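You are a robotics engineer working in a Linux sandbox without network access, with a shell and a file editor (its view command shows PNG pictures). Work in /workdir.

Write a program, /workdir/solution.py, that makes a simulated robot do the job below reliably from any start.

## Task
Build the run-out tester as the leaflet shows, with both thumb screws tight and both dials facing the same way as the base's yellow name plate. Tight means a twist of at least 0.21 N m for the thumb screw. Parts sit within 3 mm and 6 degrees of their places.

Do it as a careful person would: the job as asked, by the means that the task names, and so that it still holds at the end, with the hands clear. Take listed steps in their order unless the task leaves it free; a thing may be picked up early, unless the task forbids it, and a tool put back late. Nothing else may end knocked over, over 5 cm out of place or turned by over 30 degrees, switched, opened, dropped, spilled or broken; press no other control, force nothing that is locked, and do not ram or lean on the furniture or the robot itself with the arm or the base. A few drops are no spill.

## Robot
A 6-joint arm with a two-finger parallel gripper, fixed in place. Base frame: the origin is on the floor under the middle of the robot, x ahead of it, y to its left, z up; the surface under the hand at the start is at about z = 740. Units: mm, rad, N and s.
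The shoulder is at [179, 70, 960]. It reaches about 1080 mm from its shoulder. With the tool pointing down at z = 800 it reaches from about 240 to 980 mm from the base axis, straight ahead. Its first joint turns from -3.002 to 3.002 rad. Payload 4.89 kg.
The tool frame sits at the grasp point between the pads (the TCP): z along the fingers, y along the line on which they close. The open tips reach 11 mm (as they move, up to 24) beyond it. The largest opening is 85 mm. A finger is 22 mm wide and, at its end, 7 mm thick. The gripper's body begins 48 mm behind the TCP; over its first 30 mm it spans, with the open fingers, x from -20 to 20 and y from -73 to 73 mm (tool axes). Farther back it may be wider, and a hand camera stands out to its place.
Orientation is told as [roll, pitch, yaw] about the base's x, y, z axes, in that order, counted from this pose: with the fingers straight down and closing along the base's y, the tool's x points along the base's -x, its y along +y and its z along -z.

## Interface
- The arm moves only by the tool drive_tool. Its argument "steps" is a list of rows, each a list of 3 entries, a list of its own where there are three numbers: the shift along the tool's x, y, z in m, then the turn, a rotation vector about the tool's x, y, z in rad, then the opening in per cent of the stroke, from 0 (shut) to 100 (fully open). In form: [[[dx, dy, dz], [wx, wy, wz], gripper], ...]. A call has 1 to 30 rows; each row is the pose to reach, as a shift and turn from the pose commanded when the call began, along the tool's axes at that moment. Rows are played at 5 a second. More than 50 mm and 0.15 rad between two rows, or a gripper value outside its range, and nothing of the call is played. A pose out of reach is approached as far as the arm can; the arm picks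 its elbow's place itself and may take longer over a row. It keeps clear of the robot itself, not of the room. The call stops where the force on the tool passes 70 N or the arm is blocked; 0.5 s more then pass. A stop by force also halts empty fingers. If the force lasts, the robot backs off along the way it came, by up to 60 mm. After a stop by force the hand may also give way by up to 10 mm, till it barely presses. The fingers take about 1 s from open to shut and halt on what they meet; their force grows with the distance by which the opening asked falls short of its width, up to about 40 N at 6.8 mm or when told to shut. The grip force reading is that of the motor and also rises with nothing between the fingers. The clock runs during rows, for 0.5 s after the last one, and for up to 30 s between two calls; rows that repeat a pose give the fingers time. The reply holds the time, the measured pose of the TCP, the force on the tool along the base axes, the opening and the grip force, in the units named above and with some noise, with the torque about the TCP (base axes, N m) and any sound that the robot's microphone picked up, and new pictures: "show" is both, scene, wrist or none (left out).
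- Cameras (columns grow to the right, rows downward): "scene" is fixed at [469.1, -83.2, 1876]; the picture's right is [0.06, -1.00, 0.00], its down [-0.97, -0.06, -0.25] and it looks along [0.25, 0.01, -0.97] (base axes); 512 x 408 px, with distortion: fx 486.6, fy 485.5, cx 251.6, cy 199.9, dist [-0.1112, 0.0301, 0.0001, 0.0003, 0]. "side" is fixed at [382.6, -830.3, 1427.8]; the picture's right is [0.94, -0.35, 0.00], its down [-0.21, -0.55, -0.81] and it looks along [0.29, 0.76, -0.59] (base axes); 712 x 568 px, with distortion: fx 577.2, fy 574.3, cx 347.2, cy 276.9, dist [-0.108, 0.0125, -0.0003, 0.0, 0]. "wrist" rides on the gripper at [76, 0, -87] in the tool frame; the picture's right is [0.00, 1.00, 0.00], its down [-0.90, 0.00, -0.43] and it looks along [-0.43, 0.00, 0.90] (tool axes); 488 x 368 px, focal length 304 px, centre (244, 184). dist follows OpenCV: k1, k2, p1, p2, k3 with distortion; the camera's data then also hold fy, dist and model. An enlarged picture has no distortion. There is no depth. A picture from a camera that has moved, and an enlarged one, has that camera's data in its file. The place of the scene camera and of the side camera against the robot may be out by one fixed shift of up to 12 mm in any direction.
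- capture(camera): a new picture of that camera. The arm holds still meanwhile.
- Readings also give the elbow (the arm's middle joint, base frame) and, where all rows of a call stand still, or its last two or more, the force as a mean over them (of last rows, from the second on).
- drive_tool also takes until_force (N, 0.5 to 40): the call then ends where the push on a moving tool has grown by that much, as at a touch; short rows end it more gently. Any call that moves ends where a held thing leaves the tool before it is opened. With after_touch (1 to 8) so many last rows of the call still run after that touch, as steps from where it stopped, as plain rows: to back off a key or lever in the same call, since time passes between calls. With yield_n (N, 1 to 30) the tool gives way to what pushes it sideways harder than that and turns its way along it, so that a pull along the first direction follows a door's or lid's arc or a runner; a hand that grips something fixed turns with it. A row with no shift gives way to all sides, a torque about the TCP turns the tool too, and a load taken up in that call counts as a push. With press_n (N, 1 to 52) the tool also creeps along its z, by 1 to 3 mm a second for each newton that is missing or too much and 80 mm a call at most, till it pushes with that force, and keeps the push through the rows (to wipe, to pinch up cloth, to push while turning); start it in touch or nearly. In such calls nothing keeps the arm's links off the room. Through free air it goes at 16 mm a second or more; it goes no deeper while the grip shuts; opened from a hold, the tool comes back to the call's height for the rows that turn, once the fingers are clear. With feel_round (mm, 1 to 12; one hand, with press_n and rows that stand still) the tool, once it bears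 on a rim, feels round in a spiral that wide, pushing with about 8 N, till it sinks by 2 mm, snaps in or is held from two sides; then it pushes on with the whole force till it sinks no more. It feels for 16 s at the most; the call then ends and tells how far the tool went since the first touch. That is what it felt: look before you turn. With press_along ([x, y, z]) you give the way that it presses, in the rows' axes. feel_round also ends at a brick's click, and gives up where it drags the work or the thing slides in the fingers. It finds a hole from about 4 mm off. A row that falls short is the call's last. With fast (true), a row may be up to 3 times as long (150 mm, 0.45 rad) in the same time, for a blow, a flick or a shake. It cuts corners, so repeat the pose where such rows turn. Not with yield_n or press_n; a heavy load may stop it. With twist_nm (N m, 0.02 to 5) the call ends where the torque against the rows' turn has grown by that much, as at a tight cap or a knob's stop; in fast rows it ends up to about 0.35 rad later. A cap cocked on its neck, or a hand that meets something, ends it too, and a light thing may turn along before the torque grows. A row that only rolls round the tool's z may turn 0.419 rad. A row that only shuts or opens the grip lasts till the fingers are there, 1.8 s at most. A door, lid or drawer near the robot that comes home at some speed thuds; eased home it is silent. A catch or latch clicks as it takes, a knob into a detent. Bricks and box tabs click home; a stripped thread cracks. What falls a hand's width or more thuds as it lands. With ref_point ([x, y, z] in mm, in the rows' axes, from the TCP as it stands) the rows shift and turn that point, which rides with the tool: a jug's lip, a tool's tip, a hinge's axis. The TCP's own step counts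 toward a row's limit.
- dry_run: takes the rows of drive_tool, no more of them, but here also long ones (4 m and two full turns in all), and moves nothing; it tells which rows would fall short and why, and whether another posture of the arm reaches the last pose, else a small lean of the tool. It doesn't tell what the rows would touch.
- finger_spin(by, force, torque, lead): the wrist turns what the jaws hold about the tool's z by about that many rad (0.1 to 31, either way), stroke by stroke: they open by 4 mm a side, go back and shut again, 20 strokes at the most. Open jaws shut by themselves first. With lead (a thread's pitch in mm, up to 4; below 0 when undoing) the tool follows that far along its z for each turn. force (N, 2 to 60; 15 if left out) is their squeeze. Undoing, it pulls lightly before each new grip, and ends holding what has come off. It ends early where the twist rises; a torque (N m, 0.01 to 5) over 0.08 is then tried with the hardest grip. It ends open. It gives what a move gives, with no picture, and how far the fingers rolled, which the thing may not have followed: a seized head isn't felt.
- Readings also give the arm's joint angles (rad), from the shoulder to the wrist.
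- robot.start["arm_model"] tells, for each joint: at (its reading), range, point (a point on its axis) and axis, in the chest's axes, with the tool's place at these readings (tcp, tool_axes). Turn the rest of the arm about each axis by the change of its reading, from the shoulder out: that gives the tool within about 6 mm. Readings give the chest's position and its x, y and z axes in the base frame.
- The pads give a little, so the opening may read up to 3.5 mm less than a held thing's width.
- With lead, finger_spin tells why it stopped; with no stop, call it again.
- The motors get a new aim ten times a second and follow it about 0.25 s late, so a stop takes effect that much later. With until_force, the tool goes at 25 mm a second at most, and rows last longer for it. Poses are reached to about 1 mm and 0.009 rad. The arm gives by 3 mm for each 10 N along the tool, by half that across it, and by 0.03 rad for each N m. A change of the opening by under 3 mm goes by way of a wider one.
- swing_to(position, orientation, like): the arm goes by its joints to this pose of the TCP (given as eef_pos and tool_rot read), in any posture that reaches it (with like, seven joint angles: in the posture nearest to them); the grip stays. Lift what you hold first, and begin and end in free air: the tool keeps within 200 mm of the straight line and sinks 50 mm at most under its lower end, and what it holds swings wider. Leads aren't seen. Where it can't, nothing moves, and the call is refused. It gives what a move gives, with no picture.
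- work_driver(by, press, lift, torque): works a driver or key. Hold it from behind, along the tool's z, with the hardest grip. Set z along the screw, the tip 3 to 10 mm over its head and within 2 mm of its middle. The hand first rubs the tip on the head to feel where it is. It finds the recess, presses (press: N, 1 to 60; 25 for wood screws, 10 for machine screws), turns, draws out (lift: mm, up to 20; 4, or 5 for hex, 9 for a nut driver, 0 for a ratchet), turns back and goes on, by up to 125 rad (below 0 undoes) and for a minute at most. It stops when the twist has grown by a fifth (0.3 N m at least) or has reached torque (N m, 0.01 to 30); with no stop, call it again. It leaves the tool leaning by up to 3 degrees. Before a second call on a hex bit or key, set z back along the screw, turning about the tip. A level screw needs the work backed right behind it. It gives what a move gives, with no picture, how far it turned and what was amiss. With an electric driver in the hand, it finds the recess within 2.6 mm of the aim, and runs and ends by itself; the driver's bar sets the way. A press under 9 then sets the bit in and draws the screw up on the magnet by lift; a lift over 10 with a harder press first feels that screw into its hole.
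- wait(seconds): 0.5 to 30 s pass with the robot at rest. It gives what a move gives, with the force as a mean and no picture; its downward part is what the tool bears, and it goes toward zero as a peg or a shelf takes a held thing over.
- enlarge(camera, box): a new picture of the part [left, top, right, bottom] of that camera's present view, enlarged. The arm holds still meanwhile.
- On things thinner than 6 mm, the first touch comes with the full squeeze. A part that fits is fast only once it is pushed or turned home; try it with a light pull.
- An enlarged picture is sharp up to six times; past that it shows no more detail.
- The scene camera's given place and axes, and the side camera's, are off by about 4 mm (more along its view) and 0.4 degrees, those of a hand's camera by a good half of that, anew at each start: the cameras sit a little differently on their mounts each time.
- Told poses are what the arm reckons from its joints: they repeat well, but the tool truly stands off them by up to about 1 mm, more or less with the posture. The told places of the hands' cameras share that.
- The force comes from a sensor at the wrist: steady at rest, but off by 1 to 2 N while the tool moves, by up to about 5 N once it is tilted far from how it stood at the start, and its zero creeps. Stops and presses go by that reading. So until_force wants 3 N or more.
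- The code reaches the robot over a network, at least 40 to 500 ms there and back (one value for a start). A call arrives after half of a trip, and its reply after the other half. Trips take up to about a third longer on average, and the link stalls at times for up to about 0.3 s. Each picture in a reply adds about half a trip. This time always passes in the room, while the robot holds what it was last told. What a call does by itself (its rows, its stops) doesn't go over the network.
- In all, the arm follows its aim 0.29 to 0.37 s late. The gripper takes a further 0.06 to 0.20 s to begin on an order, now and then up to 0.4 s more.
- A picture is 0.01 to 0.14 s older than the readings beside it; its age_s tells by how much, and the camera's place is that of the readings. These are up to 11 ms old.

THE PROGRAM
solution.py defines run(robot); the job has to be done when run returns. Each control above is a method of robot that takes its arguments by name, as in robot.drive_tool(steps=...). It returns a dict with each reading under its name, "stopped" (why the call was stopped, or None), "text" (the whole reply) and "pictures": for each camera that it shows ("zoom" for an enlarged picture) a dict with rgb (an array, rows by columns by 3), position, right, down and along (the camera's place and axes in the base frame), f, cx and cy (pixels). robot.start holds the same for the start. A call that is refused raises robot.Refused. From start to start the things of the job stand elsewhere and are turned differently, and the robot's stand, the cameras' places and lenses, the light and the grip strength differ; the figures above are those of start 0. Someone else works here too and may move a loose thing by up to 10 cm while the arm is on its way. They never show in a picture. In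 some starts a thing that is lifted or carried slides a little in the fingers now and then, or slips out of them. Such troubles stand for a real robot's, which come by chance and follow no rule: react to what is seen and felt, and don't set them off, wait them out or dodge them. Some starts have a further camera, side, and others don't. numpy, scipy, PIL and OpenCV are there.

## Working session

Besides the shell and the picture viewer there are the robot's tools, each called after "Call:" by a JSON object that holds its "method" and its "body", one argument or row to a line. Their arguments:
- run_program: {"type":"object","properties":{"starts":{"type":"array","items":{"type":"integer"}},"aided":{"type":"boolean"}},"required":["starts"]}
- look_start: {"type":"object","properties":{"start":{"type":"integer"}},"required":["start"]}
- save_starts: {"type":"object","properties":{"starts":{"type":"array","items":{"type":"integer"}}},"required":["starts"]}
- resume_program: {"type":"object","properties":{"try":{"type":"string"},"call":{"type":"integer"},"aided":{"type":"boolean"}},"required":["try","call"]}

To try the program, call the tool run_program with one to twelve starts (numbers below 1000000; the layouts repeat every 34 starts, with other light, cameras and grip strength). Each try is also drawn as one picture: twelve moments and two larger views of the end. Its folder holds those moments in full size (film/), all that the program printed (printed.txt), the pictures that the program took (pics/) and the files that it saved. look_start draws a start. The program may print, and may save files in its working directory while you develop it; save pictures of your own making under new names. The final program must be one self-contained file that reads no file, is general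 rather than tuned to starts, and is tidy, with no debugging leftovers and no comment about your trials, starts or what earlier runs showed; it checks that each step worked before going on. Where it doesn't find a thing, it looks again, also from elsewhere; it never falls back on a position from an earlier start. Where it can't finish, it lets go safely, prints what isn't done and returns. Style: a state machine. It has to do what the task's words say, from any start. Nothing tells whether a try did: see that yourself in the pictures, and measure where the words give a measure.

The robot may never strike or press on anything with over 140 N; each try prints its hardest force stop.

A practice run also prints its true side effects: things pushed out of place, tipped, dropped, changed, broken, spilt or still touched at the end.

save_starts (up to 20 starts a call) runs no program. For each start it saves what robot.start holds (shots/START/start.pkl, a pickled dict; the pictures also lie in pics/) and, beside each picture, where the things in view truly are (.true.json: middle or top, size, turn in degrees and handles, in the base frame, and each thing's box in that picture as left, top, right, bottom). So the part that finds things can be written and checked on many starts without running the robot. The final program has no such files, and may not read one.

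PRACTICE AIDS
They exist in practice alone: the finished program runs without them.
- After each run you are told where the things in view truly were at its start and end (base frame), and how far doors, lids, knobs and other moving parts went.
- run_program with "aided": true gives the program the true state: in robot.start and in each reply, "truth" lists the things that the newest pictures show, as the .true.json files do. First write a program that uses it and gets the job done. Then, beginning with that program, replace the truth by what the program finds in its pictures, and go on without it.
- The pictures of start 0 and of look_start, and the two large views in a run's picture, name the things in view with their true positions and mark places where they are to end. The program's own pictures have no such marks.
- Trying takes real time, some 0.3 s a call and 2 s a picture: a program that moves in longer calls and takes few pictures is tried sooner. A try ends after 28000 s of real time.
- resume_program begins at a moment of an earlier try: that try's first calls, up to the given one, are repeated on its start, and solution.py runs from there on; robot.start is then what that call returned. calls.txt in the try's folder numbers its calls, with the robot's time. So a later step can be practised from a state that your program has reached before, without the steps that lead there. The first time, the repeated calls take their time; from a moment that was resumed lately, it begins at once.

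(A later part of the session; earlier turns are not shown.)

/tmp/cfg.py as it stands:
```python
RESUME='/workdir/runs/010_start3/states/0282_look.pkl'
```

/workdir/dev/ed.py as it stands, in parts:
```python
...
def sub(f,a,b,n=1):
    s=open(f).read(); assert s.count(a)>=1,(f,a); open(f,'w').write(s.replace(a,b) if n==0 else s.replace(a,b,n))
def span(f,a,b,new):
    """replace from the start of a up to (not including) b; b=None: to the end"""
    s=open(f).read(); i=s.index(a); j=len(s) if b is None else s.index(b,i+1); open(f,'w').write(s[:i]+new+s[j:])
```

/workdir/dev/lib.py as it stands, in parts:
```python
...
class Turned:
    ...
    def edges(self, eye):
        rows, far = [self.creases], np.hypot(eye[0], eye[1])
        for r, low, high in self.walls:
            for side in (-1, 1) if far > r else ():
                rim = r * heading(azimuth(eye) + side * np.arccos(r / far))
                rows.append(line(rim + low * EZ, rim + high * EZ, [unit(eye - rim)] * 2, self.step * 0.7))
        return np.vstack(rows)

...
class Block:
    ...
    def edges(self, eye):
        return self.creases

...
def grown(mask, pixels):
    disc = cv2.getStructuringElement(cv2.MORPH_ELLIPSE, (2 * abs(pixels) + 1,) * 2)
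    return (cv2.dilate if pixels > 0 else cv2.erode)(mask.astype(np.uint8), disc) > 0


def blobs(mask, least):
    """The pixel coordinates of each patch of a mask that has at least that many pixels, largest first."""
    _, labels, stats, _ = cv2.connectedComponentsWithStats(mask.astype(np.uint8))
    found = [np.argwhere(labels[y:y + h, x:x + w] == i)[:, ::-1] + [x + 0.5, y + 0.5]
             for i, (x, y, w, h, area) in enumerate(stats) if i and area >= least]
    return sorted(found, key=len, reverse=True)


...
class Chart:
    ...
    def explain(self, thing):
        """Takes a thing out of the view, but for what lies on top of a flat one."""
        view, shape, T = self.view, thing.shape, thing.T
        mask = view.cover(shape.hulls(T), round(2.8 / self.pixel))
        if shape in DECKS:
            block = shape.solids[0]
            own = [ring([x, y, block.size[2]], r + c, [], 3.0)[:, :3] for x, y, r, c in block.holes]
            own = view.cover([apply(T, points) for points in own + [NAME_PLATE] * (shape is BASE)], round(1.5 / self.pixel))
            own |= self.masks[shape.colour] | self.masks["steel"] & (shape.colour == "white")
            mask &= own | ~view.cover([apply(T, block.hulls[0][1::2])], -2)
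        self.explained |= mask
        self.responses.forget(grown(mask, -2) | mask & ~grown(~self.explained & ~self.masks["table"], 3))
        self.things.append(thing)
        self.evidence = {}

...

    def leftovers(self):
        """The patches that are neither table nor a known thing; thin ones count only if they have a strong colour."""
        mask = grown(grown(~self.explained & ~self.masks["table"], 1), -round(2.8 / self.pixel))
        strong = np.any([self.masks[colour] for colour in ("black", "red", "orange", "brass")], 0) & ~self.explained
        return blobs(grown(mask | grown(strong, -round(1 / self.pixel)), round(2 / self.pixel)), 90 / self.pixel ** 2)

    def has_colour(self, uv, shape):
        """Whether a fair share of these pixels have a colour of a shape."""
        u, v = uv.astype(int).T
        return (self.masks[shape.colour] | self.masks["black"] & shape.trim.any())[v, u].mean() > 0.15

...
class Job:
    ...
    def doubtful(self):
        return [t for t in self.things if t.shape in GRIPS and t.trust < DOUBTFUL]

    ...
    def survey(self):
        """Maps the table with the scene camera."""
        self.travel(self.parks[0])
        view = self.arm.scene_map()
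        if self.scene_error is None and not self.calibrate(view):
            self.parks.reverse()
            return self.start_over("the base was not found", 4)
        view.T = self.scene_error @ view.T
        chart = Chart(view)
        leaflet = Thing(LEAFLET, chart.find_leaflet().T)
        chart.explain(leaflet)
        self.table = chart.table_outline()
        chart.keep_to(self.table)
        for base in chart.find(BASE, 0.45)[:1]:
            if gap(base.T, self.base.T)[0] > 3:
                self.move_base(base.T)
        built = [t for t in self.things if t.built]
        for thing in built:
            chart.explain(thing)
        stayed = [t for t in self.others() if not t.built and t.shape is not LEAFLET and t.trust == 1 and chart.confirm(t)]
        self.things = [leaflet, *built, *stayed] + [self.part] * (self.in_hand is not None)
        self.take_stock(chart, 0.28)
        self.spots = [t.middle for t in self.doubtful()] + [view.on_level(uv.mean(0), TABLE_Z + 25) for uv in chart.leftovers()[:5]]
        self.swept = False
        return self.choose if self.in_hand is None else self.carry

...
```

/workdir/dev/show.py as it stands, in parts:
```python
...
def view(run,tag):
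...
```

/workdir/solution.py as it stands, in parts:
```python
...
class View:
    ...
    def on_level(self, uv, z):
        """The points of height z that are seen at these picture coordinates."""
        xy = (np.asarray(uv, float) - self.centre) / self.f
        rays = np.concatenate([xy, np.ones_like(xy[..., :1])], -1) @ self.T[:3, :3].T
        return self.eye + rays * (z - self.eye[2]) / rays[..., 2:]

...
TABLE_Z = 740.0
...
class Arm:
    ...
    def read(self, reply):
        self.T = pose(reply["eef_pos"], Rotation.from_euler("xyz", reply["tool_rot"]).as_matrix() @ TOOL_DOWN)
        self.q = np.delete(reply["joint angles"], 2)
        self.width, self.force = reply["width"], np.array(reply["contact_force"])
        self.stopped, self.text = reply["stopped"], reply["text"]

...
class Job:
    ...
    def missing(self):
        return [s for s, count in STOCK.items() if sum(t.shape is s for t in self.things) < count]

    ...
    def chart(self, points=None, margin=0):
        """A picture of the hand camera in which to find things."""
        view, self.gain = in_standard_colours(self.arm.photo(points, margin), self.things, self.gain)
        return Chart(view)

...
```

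```bash
cd /workdir; sed -n 331,660p src/g_job.py
```

```text
        """Measures the part and its neighbours with the hand camera, from two sides where there is doubt."""
        part, shape = self.part, self.part.shape
        distance = 210 + 0.5 * shape.radius
        for other in self.obstacles():
            return self.turn_to(other)
        if not self.look_from(part.middle, distance, 0):
            return self.start_over("there is no view of it")
        chart = self.chart(part.points, 32)
        views = [chart.view]
        self.account_for(chart, self.neighbours(part, 110))
        finds = chart.find(shape, 0.25)
        known = fit(shape, part.T, views, LEVEL, LEVEL_TURN, 2.5, self.screens(part))
        if known.score > 0.4 and not any(same_place(shape, known.T, f.T) for f in finds):
            finds = sorted([*finds, Find(known.T, known.score - 0.05, 0.05)], key=lambda f: -f.score)
        if not finds:
            self.phantoms.append(part)
            return self.start_over("it is not where it was")
        finds = [f for f in finds if f.score > finds[0].score - 0.1 and norm(apply(f.T, shape.middle) - apply(finds[0].T, shape.middle)) < 25]
        found = fit(shape, finds[0].T, views, LEVEL, LEVEL_TURN, 1.5)
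        part.T = found.T
        if len(finds) > 1 or found.score < 0.5 or self.neighbours(part, 6):
            if self.look_from(part.middle, distance, 40 * DEG, [unit(part.middle - chart.view.eye)]):
                views.append(self.arm.photo(np.vstack([part.points, part.points + 25 * EZ]), 15))
                for view in views:
                    view.screens += self.screens(part)
                found = likeliest_pose(shape, finds, views)
        if found.score < 0.28 and part.trust < 1:
            self.phantoms.append(part)
            return self.start_over("its pose is not clear")
        part.T, part.trust = found.T, 1.0
        return self.plan

    def best_way(self, room, part, to_seat):
        """The best move that brings a part to the seat or nearer to it, or else just out of the way."""
        target, lift = self.seat_site(room) if to_seat else None, self.lift_for(part)
        sideways = unit(np.cross(part.middle - self.arm.linkage.shoulder, EZ))
        for lean in (0, 8 * DEG, 16 * DEG) if part.shape is BRIDGE else (0,):
            T = turned_about(part.T, part.middle, rot(lean * sideways))
            source = Site(room, part.shape, shifted(T, 12 * lean * EZ), TAKING, rise=lift, misses=self.misses)
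            move = target and best_move(source, target)
            if not move or move.cost > 8:
                move = cheapest([move, staging_move(source, target, self.table)])
            if move:
                return move
        return None

    def plan(self):
        """Chooses how to move the part, or which other part to set aside first."""
        part, to_seat = self.part, not self.waiting
        for other in self.obstacles():
            return self.turn_to(other)
        self.move = self.best_way(self.room(part), part, to_seat)
        if not self.move or to_seat and self.move.take.cost > 3:
            options = {}
            around = self.neighbours(Thing(part.shape, self.seat_pose(self.seat)), 45) if to_seat and not self.move else []
            for other in [t for t in self.neighbours(part, 45)[:4] + around if self.movable(t) and t is not part]:
                after = self.best_way(self.room(part, other), part, to_seat)
                if after and (not self.move or after.cost < self.move.cost - 2):
                    first = self.best_way(self.room(other), other, False)
                    options[other] = after.cost + (first.cost if first else 40)
            if options and (not self.move or min(options.values()) < self.move.cost):
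                return self.turn_to(min(options, key=options.get))
        return self.pick if self.move else self.start_over("there is no way to grip it")

    # ------------------------------------------------------------ moving a part

    def pick(self):
        """Checks the part's place from just above, grips it and lifts it."""
        arm, part, take = self.arm, self.part, self.move.take
        if not self.travel(shifted(take.T, STANDOFF * EZ), take.opening):
            self.misses.append(take.T)
            return self.start_over("the way to it is blocked")
        found = fit(part.shape, part.T, [arm.photo(part.points)], (2, 2, 0.1), LEVEL_TURN, 2.5, self.screens(part))
        if found.score < 0.3:
            self.setback("it has moved")
            return self.look
        T, held = found.T @ inv(part.T) @ take.T, inv(take.T) @ self.move.source
        part.T = found.T
        arm.line(shifted(T, 35 * EZ), rest=0)
        arm.line(T, 4.0, until_force=6)
        trouble = "the fingers met something"
        if gap(arm.T, T)[0] < 2.5:
            held = shifted(held, (inv(arm.T) @ T)[:3, 3] * [1, 0, 1])
            arm.grip(0)
            trouble = None if self.holding() else "the grip failed"
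        if trouble:
            self.misses.append(T)
            arm.grip(take.opening)
            arm.rise(STANDOFF)
            self.setback(trouble)
            return self.look
        self.in_hand = held
        arm.rise(self.lift_for(part))
        return self.grip_trouble() or self.carry

    def carry(self):
        """Brings the part over its target, and checks that the base is where it was."""
        arm, room, aside = self.arm, self.room(), self.move.aside
        site = Site(room, self.part.shape, self.move.target, LEAVING) if aside else self.seat_site(room)
        self.leave = site.stance(self.move.grasp)
        if self.leave.T is None:
            self.setback("there is no room at the target")
            return self.set_aside
        arrived = self.travel(shifted(self.leave.T, (45 + (0 if aside else self.seat.depth)) * EZ))
        if state := self.grip_trouble():
            return state
        if not arrived:
            self.setback("the way to the seat is blocked")
            return self.survey
        if not aside:
            found = fit(BASE, self.base.T, [arm.photo()], (3, 3, 0.01), LEVEL_TURN, 4.0, self.screens(self.base))
            if found.score < 0.2 and found.samples > 100:
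                self.setback("the base is not where it was")
                return self.survey
            if found.score > 0.3 and found.samples > 100:
                self.move_base(found.T)
        return self.aim

    def set_aside(self):
        """Looks for a free spot on which the part can be left as it is held."""
        room, shape = self.room(), self.part.shape
        poses = [T for kind in range(len(RESTS[shape])) for T in staging_poses(room, self.table, shape, kind)]
        for T in poses:
            if Site(room, shape, T, LEAVING).stance(self.move.grasp).T is not None:
                self.move = replace(self.move, target=T, aside=True)
                return self.carry
        raise Stuck("there is no room to put it down")

    def measure_in_hand(self, view):
        """Finds where the part sits between the fingers; it may have slid or turned there."""
        shape, held = self.part.shape, self.in_hand
        own = [View(view.rgb, self.arm.mount, view.f, view.centre, [(view.screens[0][0], np.eye(4))])]
        tilt = (0.06, 0.06, 0.06) if shape is DIAL else (0.02, 0.06, 0.02)
        found = fit(shape, held, own, (0.35, 0.2, 0.6), tilt, 2.0)
        if found.score < 0.5 or norm(apply(found.T, shape.middle) - apply(held, shape.middle)) > 1.5:
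            grip = (tip_reach(self.move.width) - 7) * EZ
            starts = [shifted(turned_about(held, grip, rot(a * DEG * EY)), [x, 0, z])
                      for x, z, a in product((-5, 0, 5), (-3, 0, 3, 6), (-18, -9, -4, 0, 4, 9, 18))]
            other = max((fit(shape, T, own, (1.5, 0.2, 2), tilt, 2.5) for T in starts), key=lambda f: f.score)
            found = other if other.score > found.score + 0.06 else found
        return found

    def tool_for(self, target):
        """The tool's pose that puts the held part at a target, turned as little as may be from the present."""
        now, shape = self.arm.T @ self.in_hand, self.part.shape
        T = min(twins(shape, target), key=lambda P: gap(P, now)[1])
        if shape.round:
            T = pose(T[:3, 3], align(now[:3, 2], T[:3, 2]) @ now[:3, :3])
        return T @ inv(self.in_hand)

    def measure_mate(self, view):
        """Finds, in a close picture, the thing that the part goes into. Tells whether it may be there."""
        mate = self.seat.mate.part if self.seat.mate else self.base
        found = fit(mate.shape, mate.T, [view], (0.7, 0.7, 0.01), (1e-4, 1e-4, 0.002), 2.0, self.screens(mate))
        if found.score > 0.35 and self.seat.mate:
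            mate.T = found.T
        elif found.score > 0.35:
            self.move_base(found.T)
        return found.score > 0.18 or found.samples < 50

    def aim(self):
        """Measures part and seat in one picture, close to each other."""
        arm, seat, part = self.arm, self.seat, self.part
        target, depth = (self.move.target, 0) if self.move.aside else (self.seat_pose(seat), seat.depth)
        arm.line(shifted(self.tool_for(target), (depth + 16) * EZ), 8.0, rest=2, until_force=8)
        arm.settle()
        if state := self.grip_trouble():
            return state
        points = apply(arm.T @ self.in_hand, part.shape.points)
        view = arm.photo(np.vstack([points, points[points[:, 2] < points[:, 2].min() + 3] - 22 * EZ]), 12)
        found = self.measure_in_hand(view)
        if found.score > 0.25:
            self.in_hand = found.T
        if self.move.aside:
            return self.put_down
        if not self.measure_mate(view) and seat.setbacks % 4 == 0:
            arm.rise(30)
            self.setback("the seat is not where it was")
            return self.survey
        return self.insert

    def let_go(self):
        arm = self.arm
        self.part.T, self.in_hand = arm.T @ self.in_hand, None
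        arm.grip(self.leave.opening)
        arm.rise(STANDOFF)

    def put_down(self):
        """Lowers the part onto the table."""
        arm, T = self.arm, self.tool_for(self.move.target)
        arm.line(shifted(T, 5 * EZ), 5.0, until_force=6)
        arm.line(shifted(T, -4 * EZ), 1.0, until_force=3)
        self.let_go()
        self.part.T = resting(self.part.shape, self.move.target[:3, :3], self.part.middle, TABLE_Z)
        self.part = self.waiting[0] if self.waiting else self.part
        return self.choose

    def insert(self):
        """Slides the part into its seat and pushes it home. The bar goes in clear of the end stop."""
        arm, seat = self.arm, self.seat
        T = shifted(self.tool_for(self.seat_pose(seat)), BAR_PLAY * (seat.shape is BAR) * self.base.T[:3, 0])
        arm.line(shifted(T, (seat.depth + 5) * EZ), 5.0, until_force=8)
        arm.line(shifted(T, -6 * EZ), 2.0, until_force=8)
        short = arm.T[2, 3] - T[2, 3]
        for feel in (short > max(seat.depth - 5, 1.2), True, True):
            short = arm.press(15, **({"feel_round": 4} if feel else {}))[2, 3] - T[2, 3]
            if short < 2.2 or seat.shape is BAR:
                break
        if not self.holding():
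            arm.rise(seat.depth + STANDOFF)
            return self.grip_trouble() or self.aim
        if short > 2.8:
            arm.rise(seat.depth + 30 - min(short, seat.depth))
            self.setback("it does not go in")
            return self.aim if seat.setbacks % 3 else self.set_aside
        if seat.shape is BAR:
            self.slide_to_stop()
        self.let_go()
        return self.check

    def slide_to_stop(self):
        arm, along = self.arm, self.base.T[:3, 0]
        start = shifted(arm.T, 1.2 * EZ)
        arm.line(start, 1.0, rest=2)
        if arm.line(shifted(start, -(BAR_PLAY + 6) * along), 1.0, until_force=4):
            arm.line(shifted(start, -BAR_PLAY * along), 2.0)
        arm.line(shifted(arm.goal, 0.6 * along - 1.0 * EZ), 1.0)

    def find_in_seat(self, views, play):
        """Updates the part's pose from pictures of its seat, and tells whether it sits right."""
        part, T = self.part, self.seat_pose(self.seat)
        fits = {z: fit(part.shape, shifted(T, z * EZ), views, (play, play, 3), (0.005, 0.005, 0.1), 2.0, self.screens(part))
                for z in (0, 4, 8, 13)}
        found = fits[max(fits, key=lambda z: fits[z].score - 0.08 * (z > 0))]
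        right = found.score > 0.28 and found.T[2, 3] < T[2, 3] + 2 + play and gap(found.T, T)[1] < 4 * DEG
        part.T = pose([*found.T[:2, 3], T[2, 3]], T[:3, :3]) if right else found.T
        return right

    def sits_right(self):
        """Whether the part sits right, as seen from above and from the side."""
        points, views = apply(self.seat_pose(self.seat), self.part.shape.points), []
        for slant in (0, 40 * DEG):
            if self.look_from(points.mean(0), 210 + 0.5 * self.part.shape.radius, slant):
                views.append(self.arm.photo(points, 20))
        return not views or self.find_in_seat(views, 1.0)

    def check(self):
        """Looks whether the part sits in its seat. A dial, whose facing counts, and any part in doubt get a closer look."""
        seat, part = self.seat, self.part
        points = apply(self.seat_pose(seat), part.shape.points)
        if not (part.shape is not DIAL and self.find_in_seat([self.arm.photo(points, 16)], 0.2) or self.sits_right()):
            self.setback("it does not sit right")
            return self.look
        part.built, seat.part = True, part
        return self.tighten if seat.shape is SCREW else self.choose

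    def tighten(self):
        """Grips the screw's head from above and turns it down until it is tight."""
        arm, part = self.arm, self.part
        head = apply(part.T, 110 * EZ) + (tip_reach(29.6) - 7) * EZ
        T = pose(head, rot((azimuth(head - arm.linkage.shoulder) - 0.2) * EZ) @ TOOL_DOWN)
        if self.travel(shifted(T, 40 * EZ), 42):
            found = fit(SCREW, part.T, [arm.photo(part.points)], (1.5, 1.5, 0.3), 1e-4, 2.0, self.screens(part))
            T = shifted(T, (found.T - part.T)[:3, 3] * [1, 1, 0] * (found.score > 0.3))
            arm.line(T, 4.0, until_force=6)
        if gap(arm.T, T)[0] > 3:
            self.setback("its head cannot be reached", 3)
            return self.tighten
        turned = 0
        while True:
            rolled, tight = arm.spin(by=31, force=15, torque=TIGHT, lead=THREAD_PITCH)
            turned += rolled
            if tight and turned > THREAD_TURN:
                break
            if tight:
                self.setback("it jams before it is down", 4)
                turned -= arm.spin(by=-4, force=15, lead=-THREAD_PITCH)[0]
                arm.grip(42)
            elif turned > 3 * THREAD_TURN or rolled < 1:
                self.setback("it is not tight yet", 3)
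        arm.rise(STANDOFF)
        part.T, self.seat.tight = shifted(part.T, -THREAD_LENGTH * EZ), True
        return self.choose

    def inspect(self):
        """Looks once more at the first dial, beside which the second was set."""
        self.seat, self.inspected = self.seats[-2], True
        self.part = self.seat.part
        if self.sits_right():
            return self.finish
        self.part.built, self.seat.part = False, None
        self.setback("it has been disturbed")
        return self.look

    def give_up(self):
        """Frees the hand. If even setting the part aside fails, it is lowered onto whatever is under it."""
        if self.in_hand is not None:
            self.arm.line(shifted(self.arm.goal, (TABLE_Z - self.arm.goal[2, 3]) * EZ), 4.0, until_force=4)
            self.leave = Stance(0, self.arm.T, self.arm.width + 10)
            self.let_go()
        return self.finish

    def finish(self):
        """Takes the hand away and reports."""
        if self.arm.width < 60 and self.arm.T[2, 3] < TABLE_Z + 200:
            self.arm.rise(STANDOFF)
        self.travel(self.parks[0])
        undone = [seat.shape.name + (" (not tight)" if seat.part else "") for seat in self.seats
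                  if seat.part is None or seat.shape is SCREW and not seat.tight]
        print(f"Stopped, as {self.trouble}. Not done: {', '.join(undone)}." if self.trouble else "The run-out tester is built.")


def run(robot):
    job = Job(robot)
    state, stops = job.survey, 0
    while state and stops < 3:
        try:
            state = state()
        except (Stuck, robot.Refused) as trouble:
            job.trouble, stops = job.trouble or str(trouble), stops + 1
            state = job.set_aside if job.in_hand is not None and stops == 1 else job.give_up
```

```bash
cd /workdir; cat dev/hooks.py; cat dev/t7.py; cat /tmp/look.py; cat dev/build.py dev/ed.py dev/plan0.py dev/util.py
```

```text
# ======================= development instrumentation (not part of the final program)
import pickle as _pk, time as _tm, os as _os, traceback as _tb, sys as _sys
np.set_printoptions(precision=2, suppress=True, linewidth=200)
_log = None; _N = dict(calls=0, photo=0, t0=_tm.time()); _JOB = [None]
def LOG(*a):
    global _log
    if _log is None: _log = open('log.txt', 'w')
    _log.write(' '.join(('%.2f' % x) if isinstance(x, (float, np.floating)) else str(x) for x in a) + '\n'); _log.flush()
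_STD = ('time_s', 'eef_pos', 'tool_rot', 'contact_force', 'ft_torque', 'width', 'gripper_force', 'joint angles', 'elbow', 'chest position', 'chest axes')
class _Proxy:
    def __init__(s, r): s.r = r; s.start = r.start; s.truth = None
    def __getattr__(s, name):
        if name == 'Refused': return s.r.Refused
        def call(**k):
            _N['calls'] += 1
            r = getattr(s.r, name)(**k)
            if r.get('truth'): s.truth = r['truth']
            if 'eef_pos' in r:
                extra = [l for l in r['text'].split('\n') if l.split(':')[0] not in _STD and l.strip() and not l.startswith(('mean force','joints allow','hardest press','stops so far','stopped in'))]
                LOG('   #%d' % _N['calls'], name[:5], len(k.get('steps', [])), {a: b for a, b in k.items() if a not in ('steps', 'press_along')} or '', 't%.0f' % r['time_s'], r['eef_pos'], 'F', r['contact_force'], *(['T', r['ft_torque']] if name != 'drive_tool' else []), 'w', r['width'], (r['stopped'] or '').replace('the force on the tool changed by as much as was asked; the commanded pose now lies on the row\'s line, as far along as the tool got','TOUCH'), extra or '')
            return r
        return call
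_fit = fit
_items = []
def fit(shape, T, views, *a, **k):
    f = _fit(shape, T, views, *a, **k)
    who = _sys._getframe(1).f_code.co_name
    if who == 'measure_mate': who = 'aim'
    if who == 'look' and shape is not _JOB[0].part.shape: who = 'nb'
    if who == 'account_for': who = 'nb'
    if who == '<dictcomp>' or who == 'find_in_seat': who = 'check'
    if who not in ('explain_patch', '<genexpr>', '<listcomp>'):
        LOG('   fit', who, shape.name, 'score', f.score, 'n', f.samples, 'moved', apply(f.T, shape.middle) - apply(T, shape.middle), 'rot', rotvec(f.T[:3, :3] @ T[:3, :3].T) / DEG, 'at', apply(f.T, shape.middle))
        _items.append((shape.name, f.T, f.score, [(getattr(v, 'tag', None) or _TAG.get(id(v.rgb)), v.T) for v in views], who))
    return f
_TAG = {}; _KEEP = []
_photo = Arm.photo
def _photo2(self, *a, **k):
    v = _photo(self, *a, **k); _N['photo'] += 1; v.tag = 'p%03d' % _N['photo']; _TAG[id(v.rgb)] = v.tag; _KEEP[:] = _KEEP[-8:] + [v.rgb]
    _os.makedirs('views', exist_ok=True)
    cv2.imwrite('views/%s.png' % v.tag, v.rgb[..., ::-1])
    j = _JOB[0]
    _pk.dump(dict(T=v.T, f=v.f, centre=v.centre, tool=self.T, width=self.width, opening=self.opening, in_hand=j.in_hand, gain=j.gain, things=[(t.shape.name, t.T, t.built, t is j.part) for t in j.things], truth=self.robot.truth), open('views/%s.pkl' % v.tag, 'wb'))
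    LOG('   photo', v.tag, '#%d' % _N['calls'], 'f', round(v.f)); return v
Arm.photo = _photo2
_isc = in_standard_colours
def in_standard_colours(view, *a):
    v, g = _isc(view, *a); v.tag = getattr(view, 'tag', None); return v, g
_map = Arm.scene_map
def _map2(self):
    v = _map(self); _N['photo'] += 1; v.tag = 'p%03d' % _N['photo']; _os.makedirs('views', exist_ok=True)
    cv2.imwrite('views/%s.png' % v.tag, np.clip(v.rgb[..., ::-1], 0, 255).astype(np.uint8))
    _pk.dump(dict(T=v.T, f=v.f, centre=v.centre, truth=self.robot.truth, scene=True, error=_JOB[0].scene_error), open('views/%s.pkl' % v.tag, 'wb')); LOG('   map', v.tag); return v
Arm.scene_map = _map2
_find = Chart.find
def _find2(self, shape, *a):
    fs = _find(self, shape, *a)
    for f in fs[:_sys._getframe(1).f_code.co_name == 'look']: LOG('   find', shape.name, f.score, apply(f.T, shape.middle), 'z', f.T[:3, 2], 'next', [('%.2f' % g.score, '%.1f' % g.T[2, 2]) for g in fs[1:3]])
    return fs
Chart.find = _find2
_lean = fit_leaning
def fit_leaning(shape, T, views):
    f = _lean(shape, T, views); LOG('   leaning', f.score, 'moved', apply(f.T, shape.middle) - apply(T, shape.middle), 'rot', rotvec(f.T[:3, :3] @ T[:3, :3].T) / DEG)
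    _items.append((shape.name, f.T, f.score, [(getattr(v, 'tag', None), v.T) for v in views], 'leaning')); return f
_prop = fit_propped
def fit_propped(shape, uv, charts):
    _pk.dump((shape.name, uv, [c.view.tag for c in charts], [(t.shape.name, t.T) for t in _JOB[0].things]), open('propped%03d_%s.pkl' % (_N['photo'], shape.name[-3:]), 'wb'))
    t = _tm.time(); f = _prop(shape, uv, charts); LOG('   propped', shape.name, f.score, apply(f.T, shape.middle), 'z', f.T[:3, 2], '%.0f s' % (_tm.time() - t))
    _items.append((shape.name, f.T, f.score, [(c.view.tag, c.view.T) for c in charts], 'propped')); return f
_stock = Job.take_stock
def _stock2(self, chart, least):
    n = list(self.things); _stock(self, chart, least)
    new = [t for t in self.things if t not in n]
    if new or self.missing(): LOG('   stock', '; '.join('%s %.2f %s' % (t.shape.name.split()[-1], t.trust, np.rint(t.middle).astype(int)) for t in new), 'MISSING' if self.missing() else '', *[s.name for s in self.missing()])
Job.take_stock = _stock2
def _wrap(name):
    f = getattr(Job, name)
    def g(self):
        _JOB[0] = self
        LOG('==', name, self.seat and '%d:%s' % (self.seats.index(self.seat), self.seat.shape.name), self.part and self.part.shape.name, 'aside' if self.waiting else '', 'call', _N['calls'], 'real %.0f' % (_tm.time() - _N['t0']))
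        _os.makedirs('states', exist_ok=True)
        if name in ('choose', 'insert', 'tighten', 'look'): _pk.dump(_dump(self), open('states/%04d_%s.pkl' % (_N['calls'], name), 'wb'))
        if STOP_AT(self, name): return None
        try: nxt = f(self)
        finally: _pk.dump(_items, open('fits.pkl', 'wb'))
        if name == 'plan' and self.move:
            m = self.move; LOG('   move cost', m.cost, 'w', m.width, 'open', m.take.opening, 'take', m.take.cost, 'tilt %.0f' % (angle_between(m.take.T[:3, 2], -EZ) / DEG), 'G', grasps_of(self.part.shape)[0][m.grasp][:3, 2:].T.ravel(), 'aside' if m.aside else '')
        return nxt
    g.__name__ = name; setattr(Job, name, g)
_SH = {s.name: s for s in [*STOCK, LEAFLET]}
def _dump(j):
    ix = lambda t: j.things.index(t) if t in j.things else None
    d = {k: v for k, v in j.__dict__.items() if k not in ('arm', 'seats', 'things', 'base', 'seat', 'part', 'phantoms', 'waiting', 'move', 'leave', 'uncovered', 'spots')}
    flat = lambda o: o and {k: (flat(v) if isinstance(v, Stance) else v) for k, v in o.__dict__.items()}
    return dict(d=d, things=[dict(t.__dict__, shape=t.shape.name) for t in j.things], base=ix(j.base), part=ix(j.part), seat=j.seat and j.seats.index(j.seat), seats=[ix(s.part) for s in j.seats],
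                move=flat(j.move), leave=flat(getattr(j, 'leave', None)), arm={k: getattr(j.arm, k) for k in ('goal', 'opening', 'in_step', 'mount')}, lens=(j.arm.lens.rgb.shape, j.arm.lens.f, j.arm.lens.centre), q=j.arm.q)
def _restore(j, s):
    j.__dict__.update(s['d']); j.waiting = []; j.things = [Thing(**dict(t, shape=_SH[t['shape']])) for t in s['things']]
    at = lambda i: None if i is None else j.things[i]
    j.base, j.part, j.seat = at(s['base']), at(s['part']), None if s['seat'] is None else j.seats[s['seat']]
    for seat, i in zip(j.seats, s['seats']): seat.part = at(i)
    j.move = s['move'] and Move(**dict({'source': None, **s['move']}, take=Stance(**s['move']['take']))); j.leave = s['leave'] and Stance(**s['leave'])
    j.arm.__dict__.update(s['arm']); j.arm.lens = View(np.zeros(s['lens'][0], np.uint8), np.eye(4), *s['lens'][1:])
STATES = [n for n in ('survey', 'sweep', 'choose', 'look', 'plan', 'pick', 'carry', 'aim', 'put_down', 'insert', 'check', 'tighten', 'finish', 'inspect', 'search', 'scan_', 'give_up', 'drag', 'set_aside') if hasattr(Job, n)]
for _n in STATES: _wrap(_n)
_sb = Job.setback
def _sb2(self, what, w=1): LOG('!! setback', what); return _sb(self, what, w)
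Job.setback = _sb2
STOP_AT = lambda job, name: False
RESUME = None
_run = run
def run(robot):
    try:
        if not RESUME: return _run(_Proxy(robot))
        first = _pk.load(open('/workdir/shots/0/start.pkl', 'rb')); p = _Proxy(robot); p.start = dict(first, **{k: v for k, v in robot.start.items() if k != 'pictures'})
        job = Job(p); _restore(job, _pk.load(open(RESUME, 'rb'))); state = getattr(job, RESUME[:-4].split('/')[-1][5:]); _N['calls'] = int(RESUME.split('/')[-1][:4])
        job.seat.setbacks = 0; job.arm.read(p.wait(seconds=0.5))
        while state: state = state()
    except Exception:
        LOG(_tb.format_exc()); print(_tb.format_exc()[-600:])
"""survey on saved maps"""
from show import *
import multiprocessing as mp, types
def maps():
    m={}
    for f in glob.glob('/tmp/mos*.pkl'): m[int(f[8:-4])]=f
    for f in sorted(glob.glob('/workdir/runs/*/views/p001.pkl')):
        if pickle.load(open(f,'rb')).get('scene'): m[int(f.split('start')[1].split('/')[0])]=f
    return m
def load_map(n):
    f=maps()[n]
    if 'mos' in f: rgb,T,f,c=pickle.load(open(f,'rb')); return View(rgb.astype(np.float32),T,f,c)
    return view(f.split('/')[3],'p001')
def one(n):
    t0=time.process_time(); v=load_map(n); ch=Chart(v); f=ch.find_leaflet(); ch.explain(Thing(LEAFLET,f.T)); ch.keep_to(ch.table_outline()); out='%2d'%n
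    j=Job(types.SimpleNamespace(start=pickle.load(open('/workdir/shots/0/start.pkl','rb')))); j.take_stock(ch,0.28)
    for shape in STOCK: out+=' '+shape.name.split()[-1][:4]+''.join(' %02d'%(100*t.trust) for t in j.things if t.shape is shape)
    im=np.clip(v.rgb,0,255).astype(np.uint8); L=ch.leftovers()
    for uv in L: cv2.rectangle(im,tuple(uv.min(0).astype(int)-6),tuple(uv.max(0).astype(int)+6),(255,0,0),3)
    out+=' L '+str([int(len(uv)*ch.pixel**2) for uv in L])+' '+str([s.name for s in j.missing()])+' %.0fs'%(time.process_time()-t0)
    for th in ch.things:
        for u,w in v.project(v.outline(th.shape,th.T)[0])[0]: cv2.circle(im,(int(u),int(w)),1,(0,255,0),-1)
    cv2.putText(im,str(n),(150,80),0,3,(255,0,0),6)
    return out,im[:1050,100:1950]
if __name__=='__main__':
    ns=list(map(int,sys.argv[1:])) or sorted(maps())
    R=mp.Pool(2).map(one,ns,1); k=.8 if len(ns)<3 else .4 if len(ns)<7 else .27
    print('\n'.join(r[0] for r in R)); sheet([cv2.resize(r[1],None,fx=k,fy=k,interpolation=cv2.INTER_AREA) for r in R],'/tmp/a.png',1510)
# look-only mode: looks at and plans for every part, moves nothing
def run(robot):
    try:
        job = Job(_Proxy(robot)); job.survey(); job.search()
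        _pk.dump(job.arm.robot.truth, open('truth.pkl', 'wb'))
        job.turn_to = lambda other: LOG('   would move', other.shape.name, 'first')
        for seat in job.seats:
            job.seat = seat; parts = job.loose(seat.shape)
            if not parts: LOG('NONE', seat.shape.name); continue
            job.part = part = min(parts, key=lambda t: (len(job.burdens(t)), len(job.neighbours(t, 20))))
            job.waiting, job.move = [], None; ob = job.obstacles; job.obstacles = lambda: []
            nxt = job.look(); job.obstacles = ob
            if job.part is None: LOG('LOST', seat.shape.name); continue
            tr = [t for t in job.arm.robot.truth or [] if 'middle' in t]
            LOG('POSE', part.shape.name, part.middle, 'z', part.T[:3, 2], 'nb', [t.shape.name for t in job.neighbours(part, 4)])
            job.plan()
            if job.part is None: LOG('LOST', seat.shape.name); job.things.append(part)
            _pk.dump((part.shape.name, part.T), open('pose%02d.pkl' % job.seats.index(seat), 'wb'))
            GHOSTS.append(Thing(part.shape, part.T, True))
            job.things[job.things.index(part)] = GHOSTS[-1]; seat.part = Thing(seat.shape, job.seat_pose(seat), True)
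    except Exception:
        LOG(_tb.format_exc()); print(_tb.format_exc()[-600:])
GHOSTS = []
"""usage: build.py [extra.py ...]  -> solution.py (src/*.py + extras)"""
import glob,sys
src=''.join(open(f).read() for f in sorted(glob.glob('/workdir/src/*.py')))
open('/workdir/dev/lib.py','w').write(src)
if len(sys.argv)>1:
    open('/workdir/solution.py','w').write(src+''.join('\n\n'+open(f).read() for f in sys.argv[1:] if f!='final'))
A,B,C,D,E_,F,G,H=['/workdir/'+f for f in('src/a_head.py','src/b_shapes.py','src/c_vision.py','src/d_survey.py','src/e_arm.py','src/f_plan.py','src/g_job.py','dev/hooks.py')]
def sub(f,a,b,n=1):
    s=open(f).read(); assert s.count(a)>=1,(f,a); open(f,'w').write(s.replace(a,b) if n==0 else s.replace(a,b,n))
def span(f,a,b,new):
    """replace from the start of a up to (not including) b; b=None: to the end"""
    s=open(f).read(); i=s.index(a); j=len(s) if b is None else s.index(b,i+1); open(f,'w').write(s[:i]+new+s[j:])
"""offline helper: job=offline(run,state)"""
from util import *
import lib,types
src=open('/workdir/dev/hooks.py').read()
exec(src[src.index('_SH = '):src.index('STATES = ')])
def offline(run,state):
    r=types.SimpleNamespace(start=pickle.load(open('/workdir/shots/0/start.pkl','rb')))
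    j=Job(r); s=pickle.load(open(glob.glob(f'/workdir/runs/{run}/states/{state}*')[0],'rb')); _restore(j,s); j.arm.q=s['q']; j.arm.T=j.arm.goal
    return j
import pickle,glob,json,os,sys,time
sys.path.insert(0,'/workdir/dev')
from lib import *
np.set_printoptions(precision=2,suppress=True,linewidth=160)
def load(f,E=np.eye(4)):
    c=pickle.load(open(f,'rb'))
    R=Rotation.from_matrix(np.c_[c['right'],c['down'],c['along']]).as_matrix()
    v=View(c['rgb'],pose(c['position'],R)@E,c['f'],(c['cx'],c['cy'])); v.raw=c; return v
def overlay(v,items,scale=2,crop=True,label='',pad=15):
    im=cv2.resize(v.rgb,None,fx=scale,fy=scale,interpolation=cv2.INTER_CUBIC); al=[]
    for shape,T in items:
        p=Probe(v,shape,T,1); s=p.support(T); al.append(p.uv)
        for (u,w),k in zip(p.uv*scale,s): cv2.circle(im,(int(u*8-4),int(w*8-4)),8,(0,255,0) if k>.4 else (255,0,255),-1,cv2.LINE_AA,3)
    al=np.vstack(al)
    if crop and len(al):
        lo=np.maximum((al.min(0)-pad)*scale,0).astype(int); hi=((al.max(0)+pad)*scale).astype(int); im=im[lo[1]:hi[1],lo[0]:hi[0]].copy()
    cv2.putText(im,label,(3,12),0,.45,(255,255,0),1); return im
def sheet(ims,out,width=1500):
    rows=[[]];x=0
    for m in ims:
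        if x+m.shape[1]>width and rows[-1]: rows.append([]);x=0
        rows[-1].append(m);x+=m.shape[1]+2
    W=np.zeros((sum(max(m.shape[0] for m in r)+2 for r in rows),max(sum(m.shape[1]+2 for m in r) for r in rows),3),np.uint8);y=0
    for r in rows:
        x=0
        for m in r: W[y:y+m.shape[0],x:x+m.shape[1]]=m;x+=m.shape[1]+2
        y+=max(m.shape[0] for m in r)+2
    cv2.imwrite(out,W[...,::-1])
```

```bash
cd /workdir; python3 dev/build.py; cd dev; python3 t7.py 3 18
```

```text
 3 base 75 brid 79 rack 74 rack 72 dial 63 61 crad 75 bloc 65 61 scre 63 57 coll 73 72 pin 66 stop 74 bush 71 pill 74 60 bar 74 dowe 54 47 47 42 L [1990, 687, 474, 289, 169, 98] ['bush'] 43s
18 base 65 brid 69 rack 50 rack 57 dial 64 crad 69 bloc 66 65 scre 54 42 coll 71 68 pin 63 stop 59 bush 77 70 pill 63 59 bar 59 dowe 46 43 43 40 L [] ['dial'] 36s
```

View /tmp/a.png

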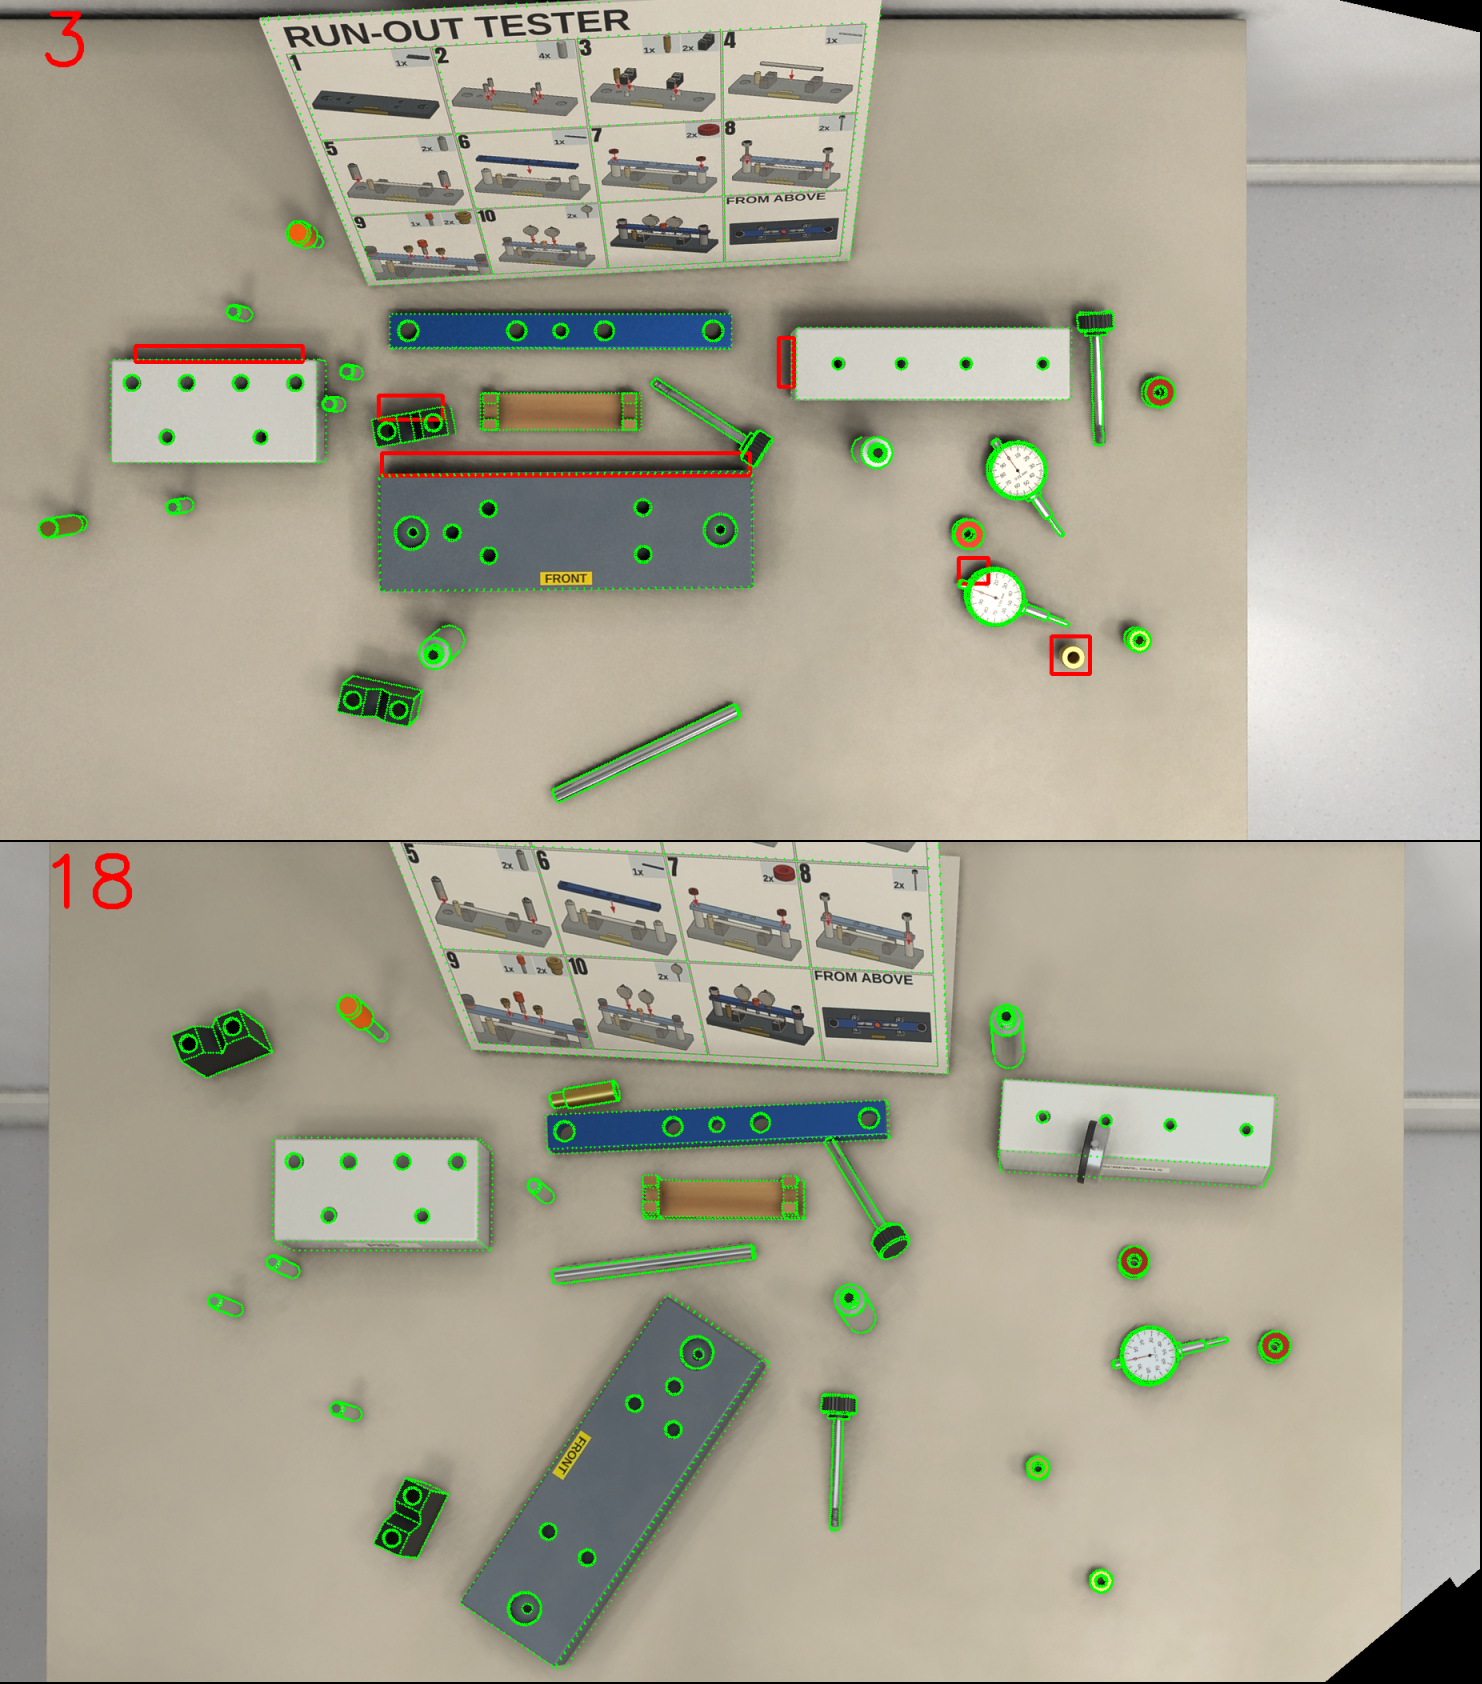

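```bash
cd /workdir/dev; python3 - <<'E'
from ed import *
sub(D,'''own |= self.masks[shape.colour] | self.masks["steel"] & (shape.colour == "white")''','''own |= self.masks[shape.colour] | self.masks["steel"] & ~self.masks["black"] & (shape.colour == "white")''')
span(D,'    def leftovers(self):','    def has_colour','''    def leftovers(self):
        """The patches that are neither table nor a known thing nor, with their soft edges, shadows."""
        mask = grown(grown(~self.explained & ~self.masks["table"], 1), -round(1 / self.pixel) - 1)
        patches = blobs(grown(mask, round(3 / self.pixel)), 120 / self.pixel ** 2)
        rims = [self.responses.edges[tuple(uv.astype(int).T[::-1])].sum() * self.pixel for uv in patches]
        return [patches[i] for i in np.argsort(rims)[::-1] if rims[i] > 25]

''')
E
cd ..; python3 dev/build.py; cd dev; sed -i "s/str(\[int(len(uv)\*ch.pixel\*\*2) for uv in L\])/str([(int(len(uv)*ch.pixel**2),int(ch.responses.edges[tuple(uv.astype(int).T[::-1])].sum()*ch.pixel)) for uv in L])/" t7.py; python3 t7.py
```

```text
 0 base 74 brid 75 rack 55 rack 75 dial 69 66 crad 69 bloc 76 72 scre 54 54 coll 72 71 pin 64 stop 62 bush 74 72 pill 73 66 bar 70 dowe 59 48 47 46 L [] [] 34s
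 1 base 76 brid 74 rack 61 rack 67 dial 63 53 crad 74 bloc 66 65 scre 63 63 coll 73 34 pin 62 stop 76 bush 72 69 pill 74 68 bar 73 dowe 48 47 43 43 L [] [] 35s
 2 base 77 brid 76 rack 62 rack 65 dial 64 64 crad 70 bloc 76 76 scre 58 56 coll 72 72 pin 64 stop 50 bush 68 68 pill 69 67 bar 67 dowe 57 56 55 44 L [] [] 34s
 3 base 75 brid 79 rack 74 rack 72 dial 63 61 crad 75 bloc 65 61 scre 63 57 coll 73 72 pin 66 stop 74 bush 71 pill 74 60 bar 74 dowe 54 47 47 42 L [(2424, 610), (882, 214), (610, 134), (362, 93), (207, 44), (123, 31)] ['bush'] 34s
 5 base 71 brid 73 rack 61 rack 74 dial 63 54 crad 70 bloc 65 60 scre 59 58 coll 74 28 pin 64 stop 65 bush 68 68 pill 64 61 bar 57 dowe 52 51 45 39 L [] [] 39s
 6 base 70 brid 69 rack 53 rack 56 dial 63 62 crad 68 bloc 72 69 scre 58 58 coll 72 70 pin 63 stop 74 bush 71 68 pill 62 62 bar 53 dowe 53 50 41 33 L [(135, 50)] [] 38s
 8 base 74 brid 75 rack 56 rack 63 dial 63 61 crad 72 bloc 75 68 scre 66 49 coll 70 68 pin 66 stop 70 bush 72 70 pill 77 76 bar 64 dowe 64 51 50 48 L [] [] 37s
 9 base 70 brid 77 rack 70 rack 75 dial 61 57 crad 51 bloc 65 63 scre 58 55 coll 71 69 pin 64 stop 73 bush 65 62 pill 76 73 bar 70 dowe 47 45 44 35 L [(830, 246), (568, 170), (405, 52), (151, 38)] [] 42s
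10 base 74 brid 75 rack 59 rack 60 dial 66 62 crad 68 bloc 78 70 scre 59 59 coll 74 71 pin 62 stop bush 70 68 pill 67 64 bar 70 dowe 46 46 45 38 L [(786, 186)] ['end stop'] 32s
11 base 74 brid 79 rack 62 rack 71 dial 68 63 crad 68 bloc 75 64 scre 70 60 coll 73 71 pin 68 stop 67 bush 71 67 pill 71 68 bar 70 dowe 55 50 48 47 L [(236, 63), (232, 55), (202, 50), (136, 28)] [] 33s
18 base 65 brid 69 rack 50 rack 57 dial 64 crad 69 bloc 66 65 scre 54 42 coll 71 68 pin 63 stop 59 bush 77 70 pill 63 59 bar 59 dowe 46 43 43 40 L [(328, 85)] ['dial'] 29s
```

```bash
cd /workdir/dev; python3 - <<'E'
from ed import *
sub(G,'''        self.spots = [t.middle for t in self.doubtful()] + [view.on_level(uv.mean(0), TABLE_Z + 25) for uv in chart.leftovers()[:5]]
''','''        patches = sorted(chart.leftovers(), key=lambda uv: not any(chart.has_colour(uv, s) for s in self.missing()))
        self.spots = [t.middle for t in self.doubtful()] + [view.on_level(uv.mean(0), TABLE_Z + 25) for uv in patches[:8]]
''')
E
cd ..; : > /tmp/cfg.py; python3 dev/build.py dev/hooks.py /tmp/look.py; python3 -c "import ast;ast.parse(open('solution.py').read())"
```

```text
(no output)
```

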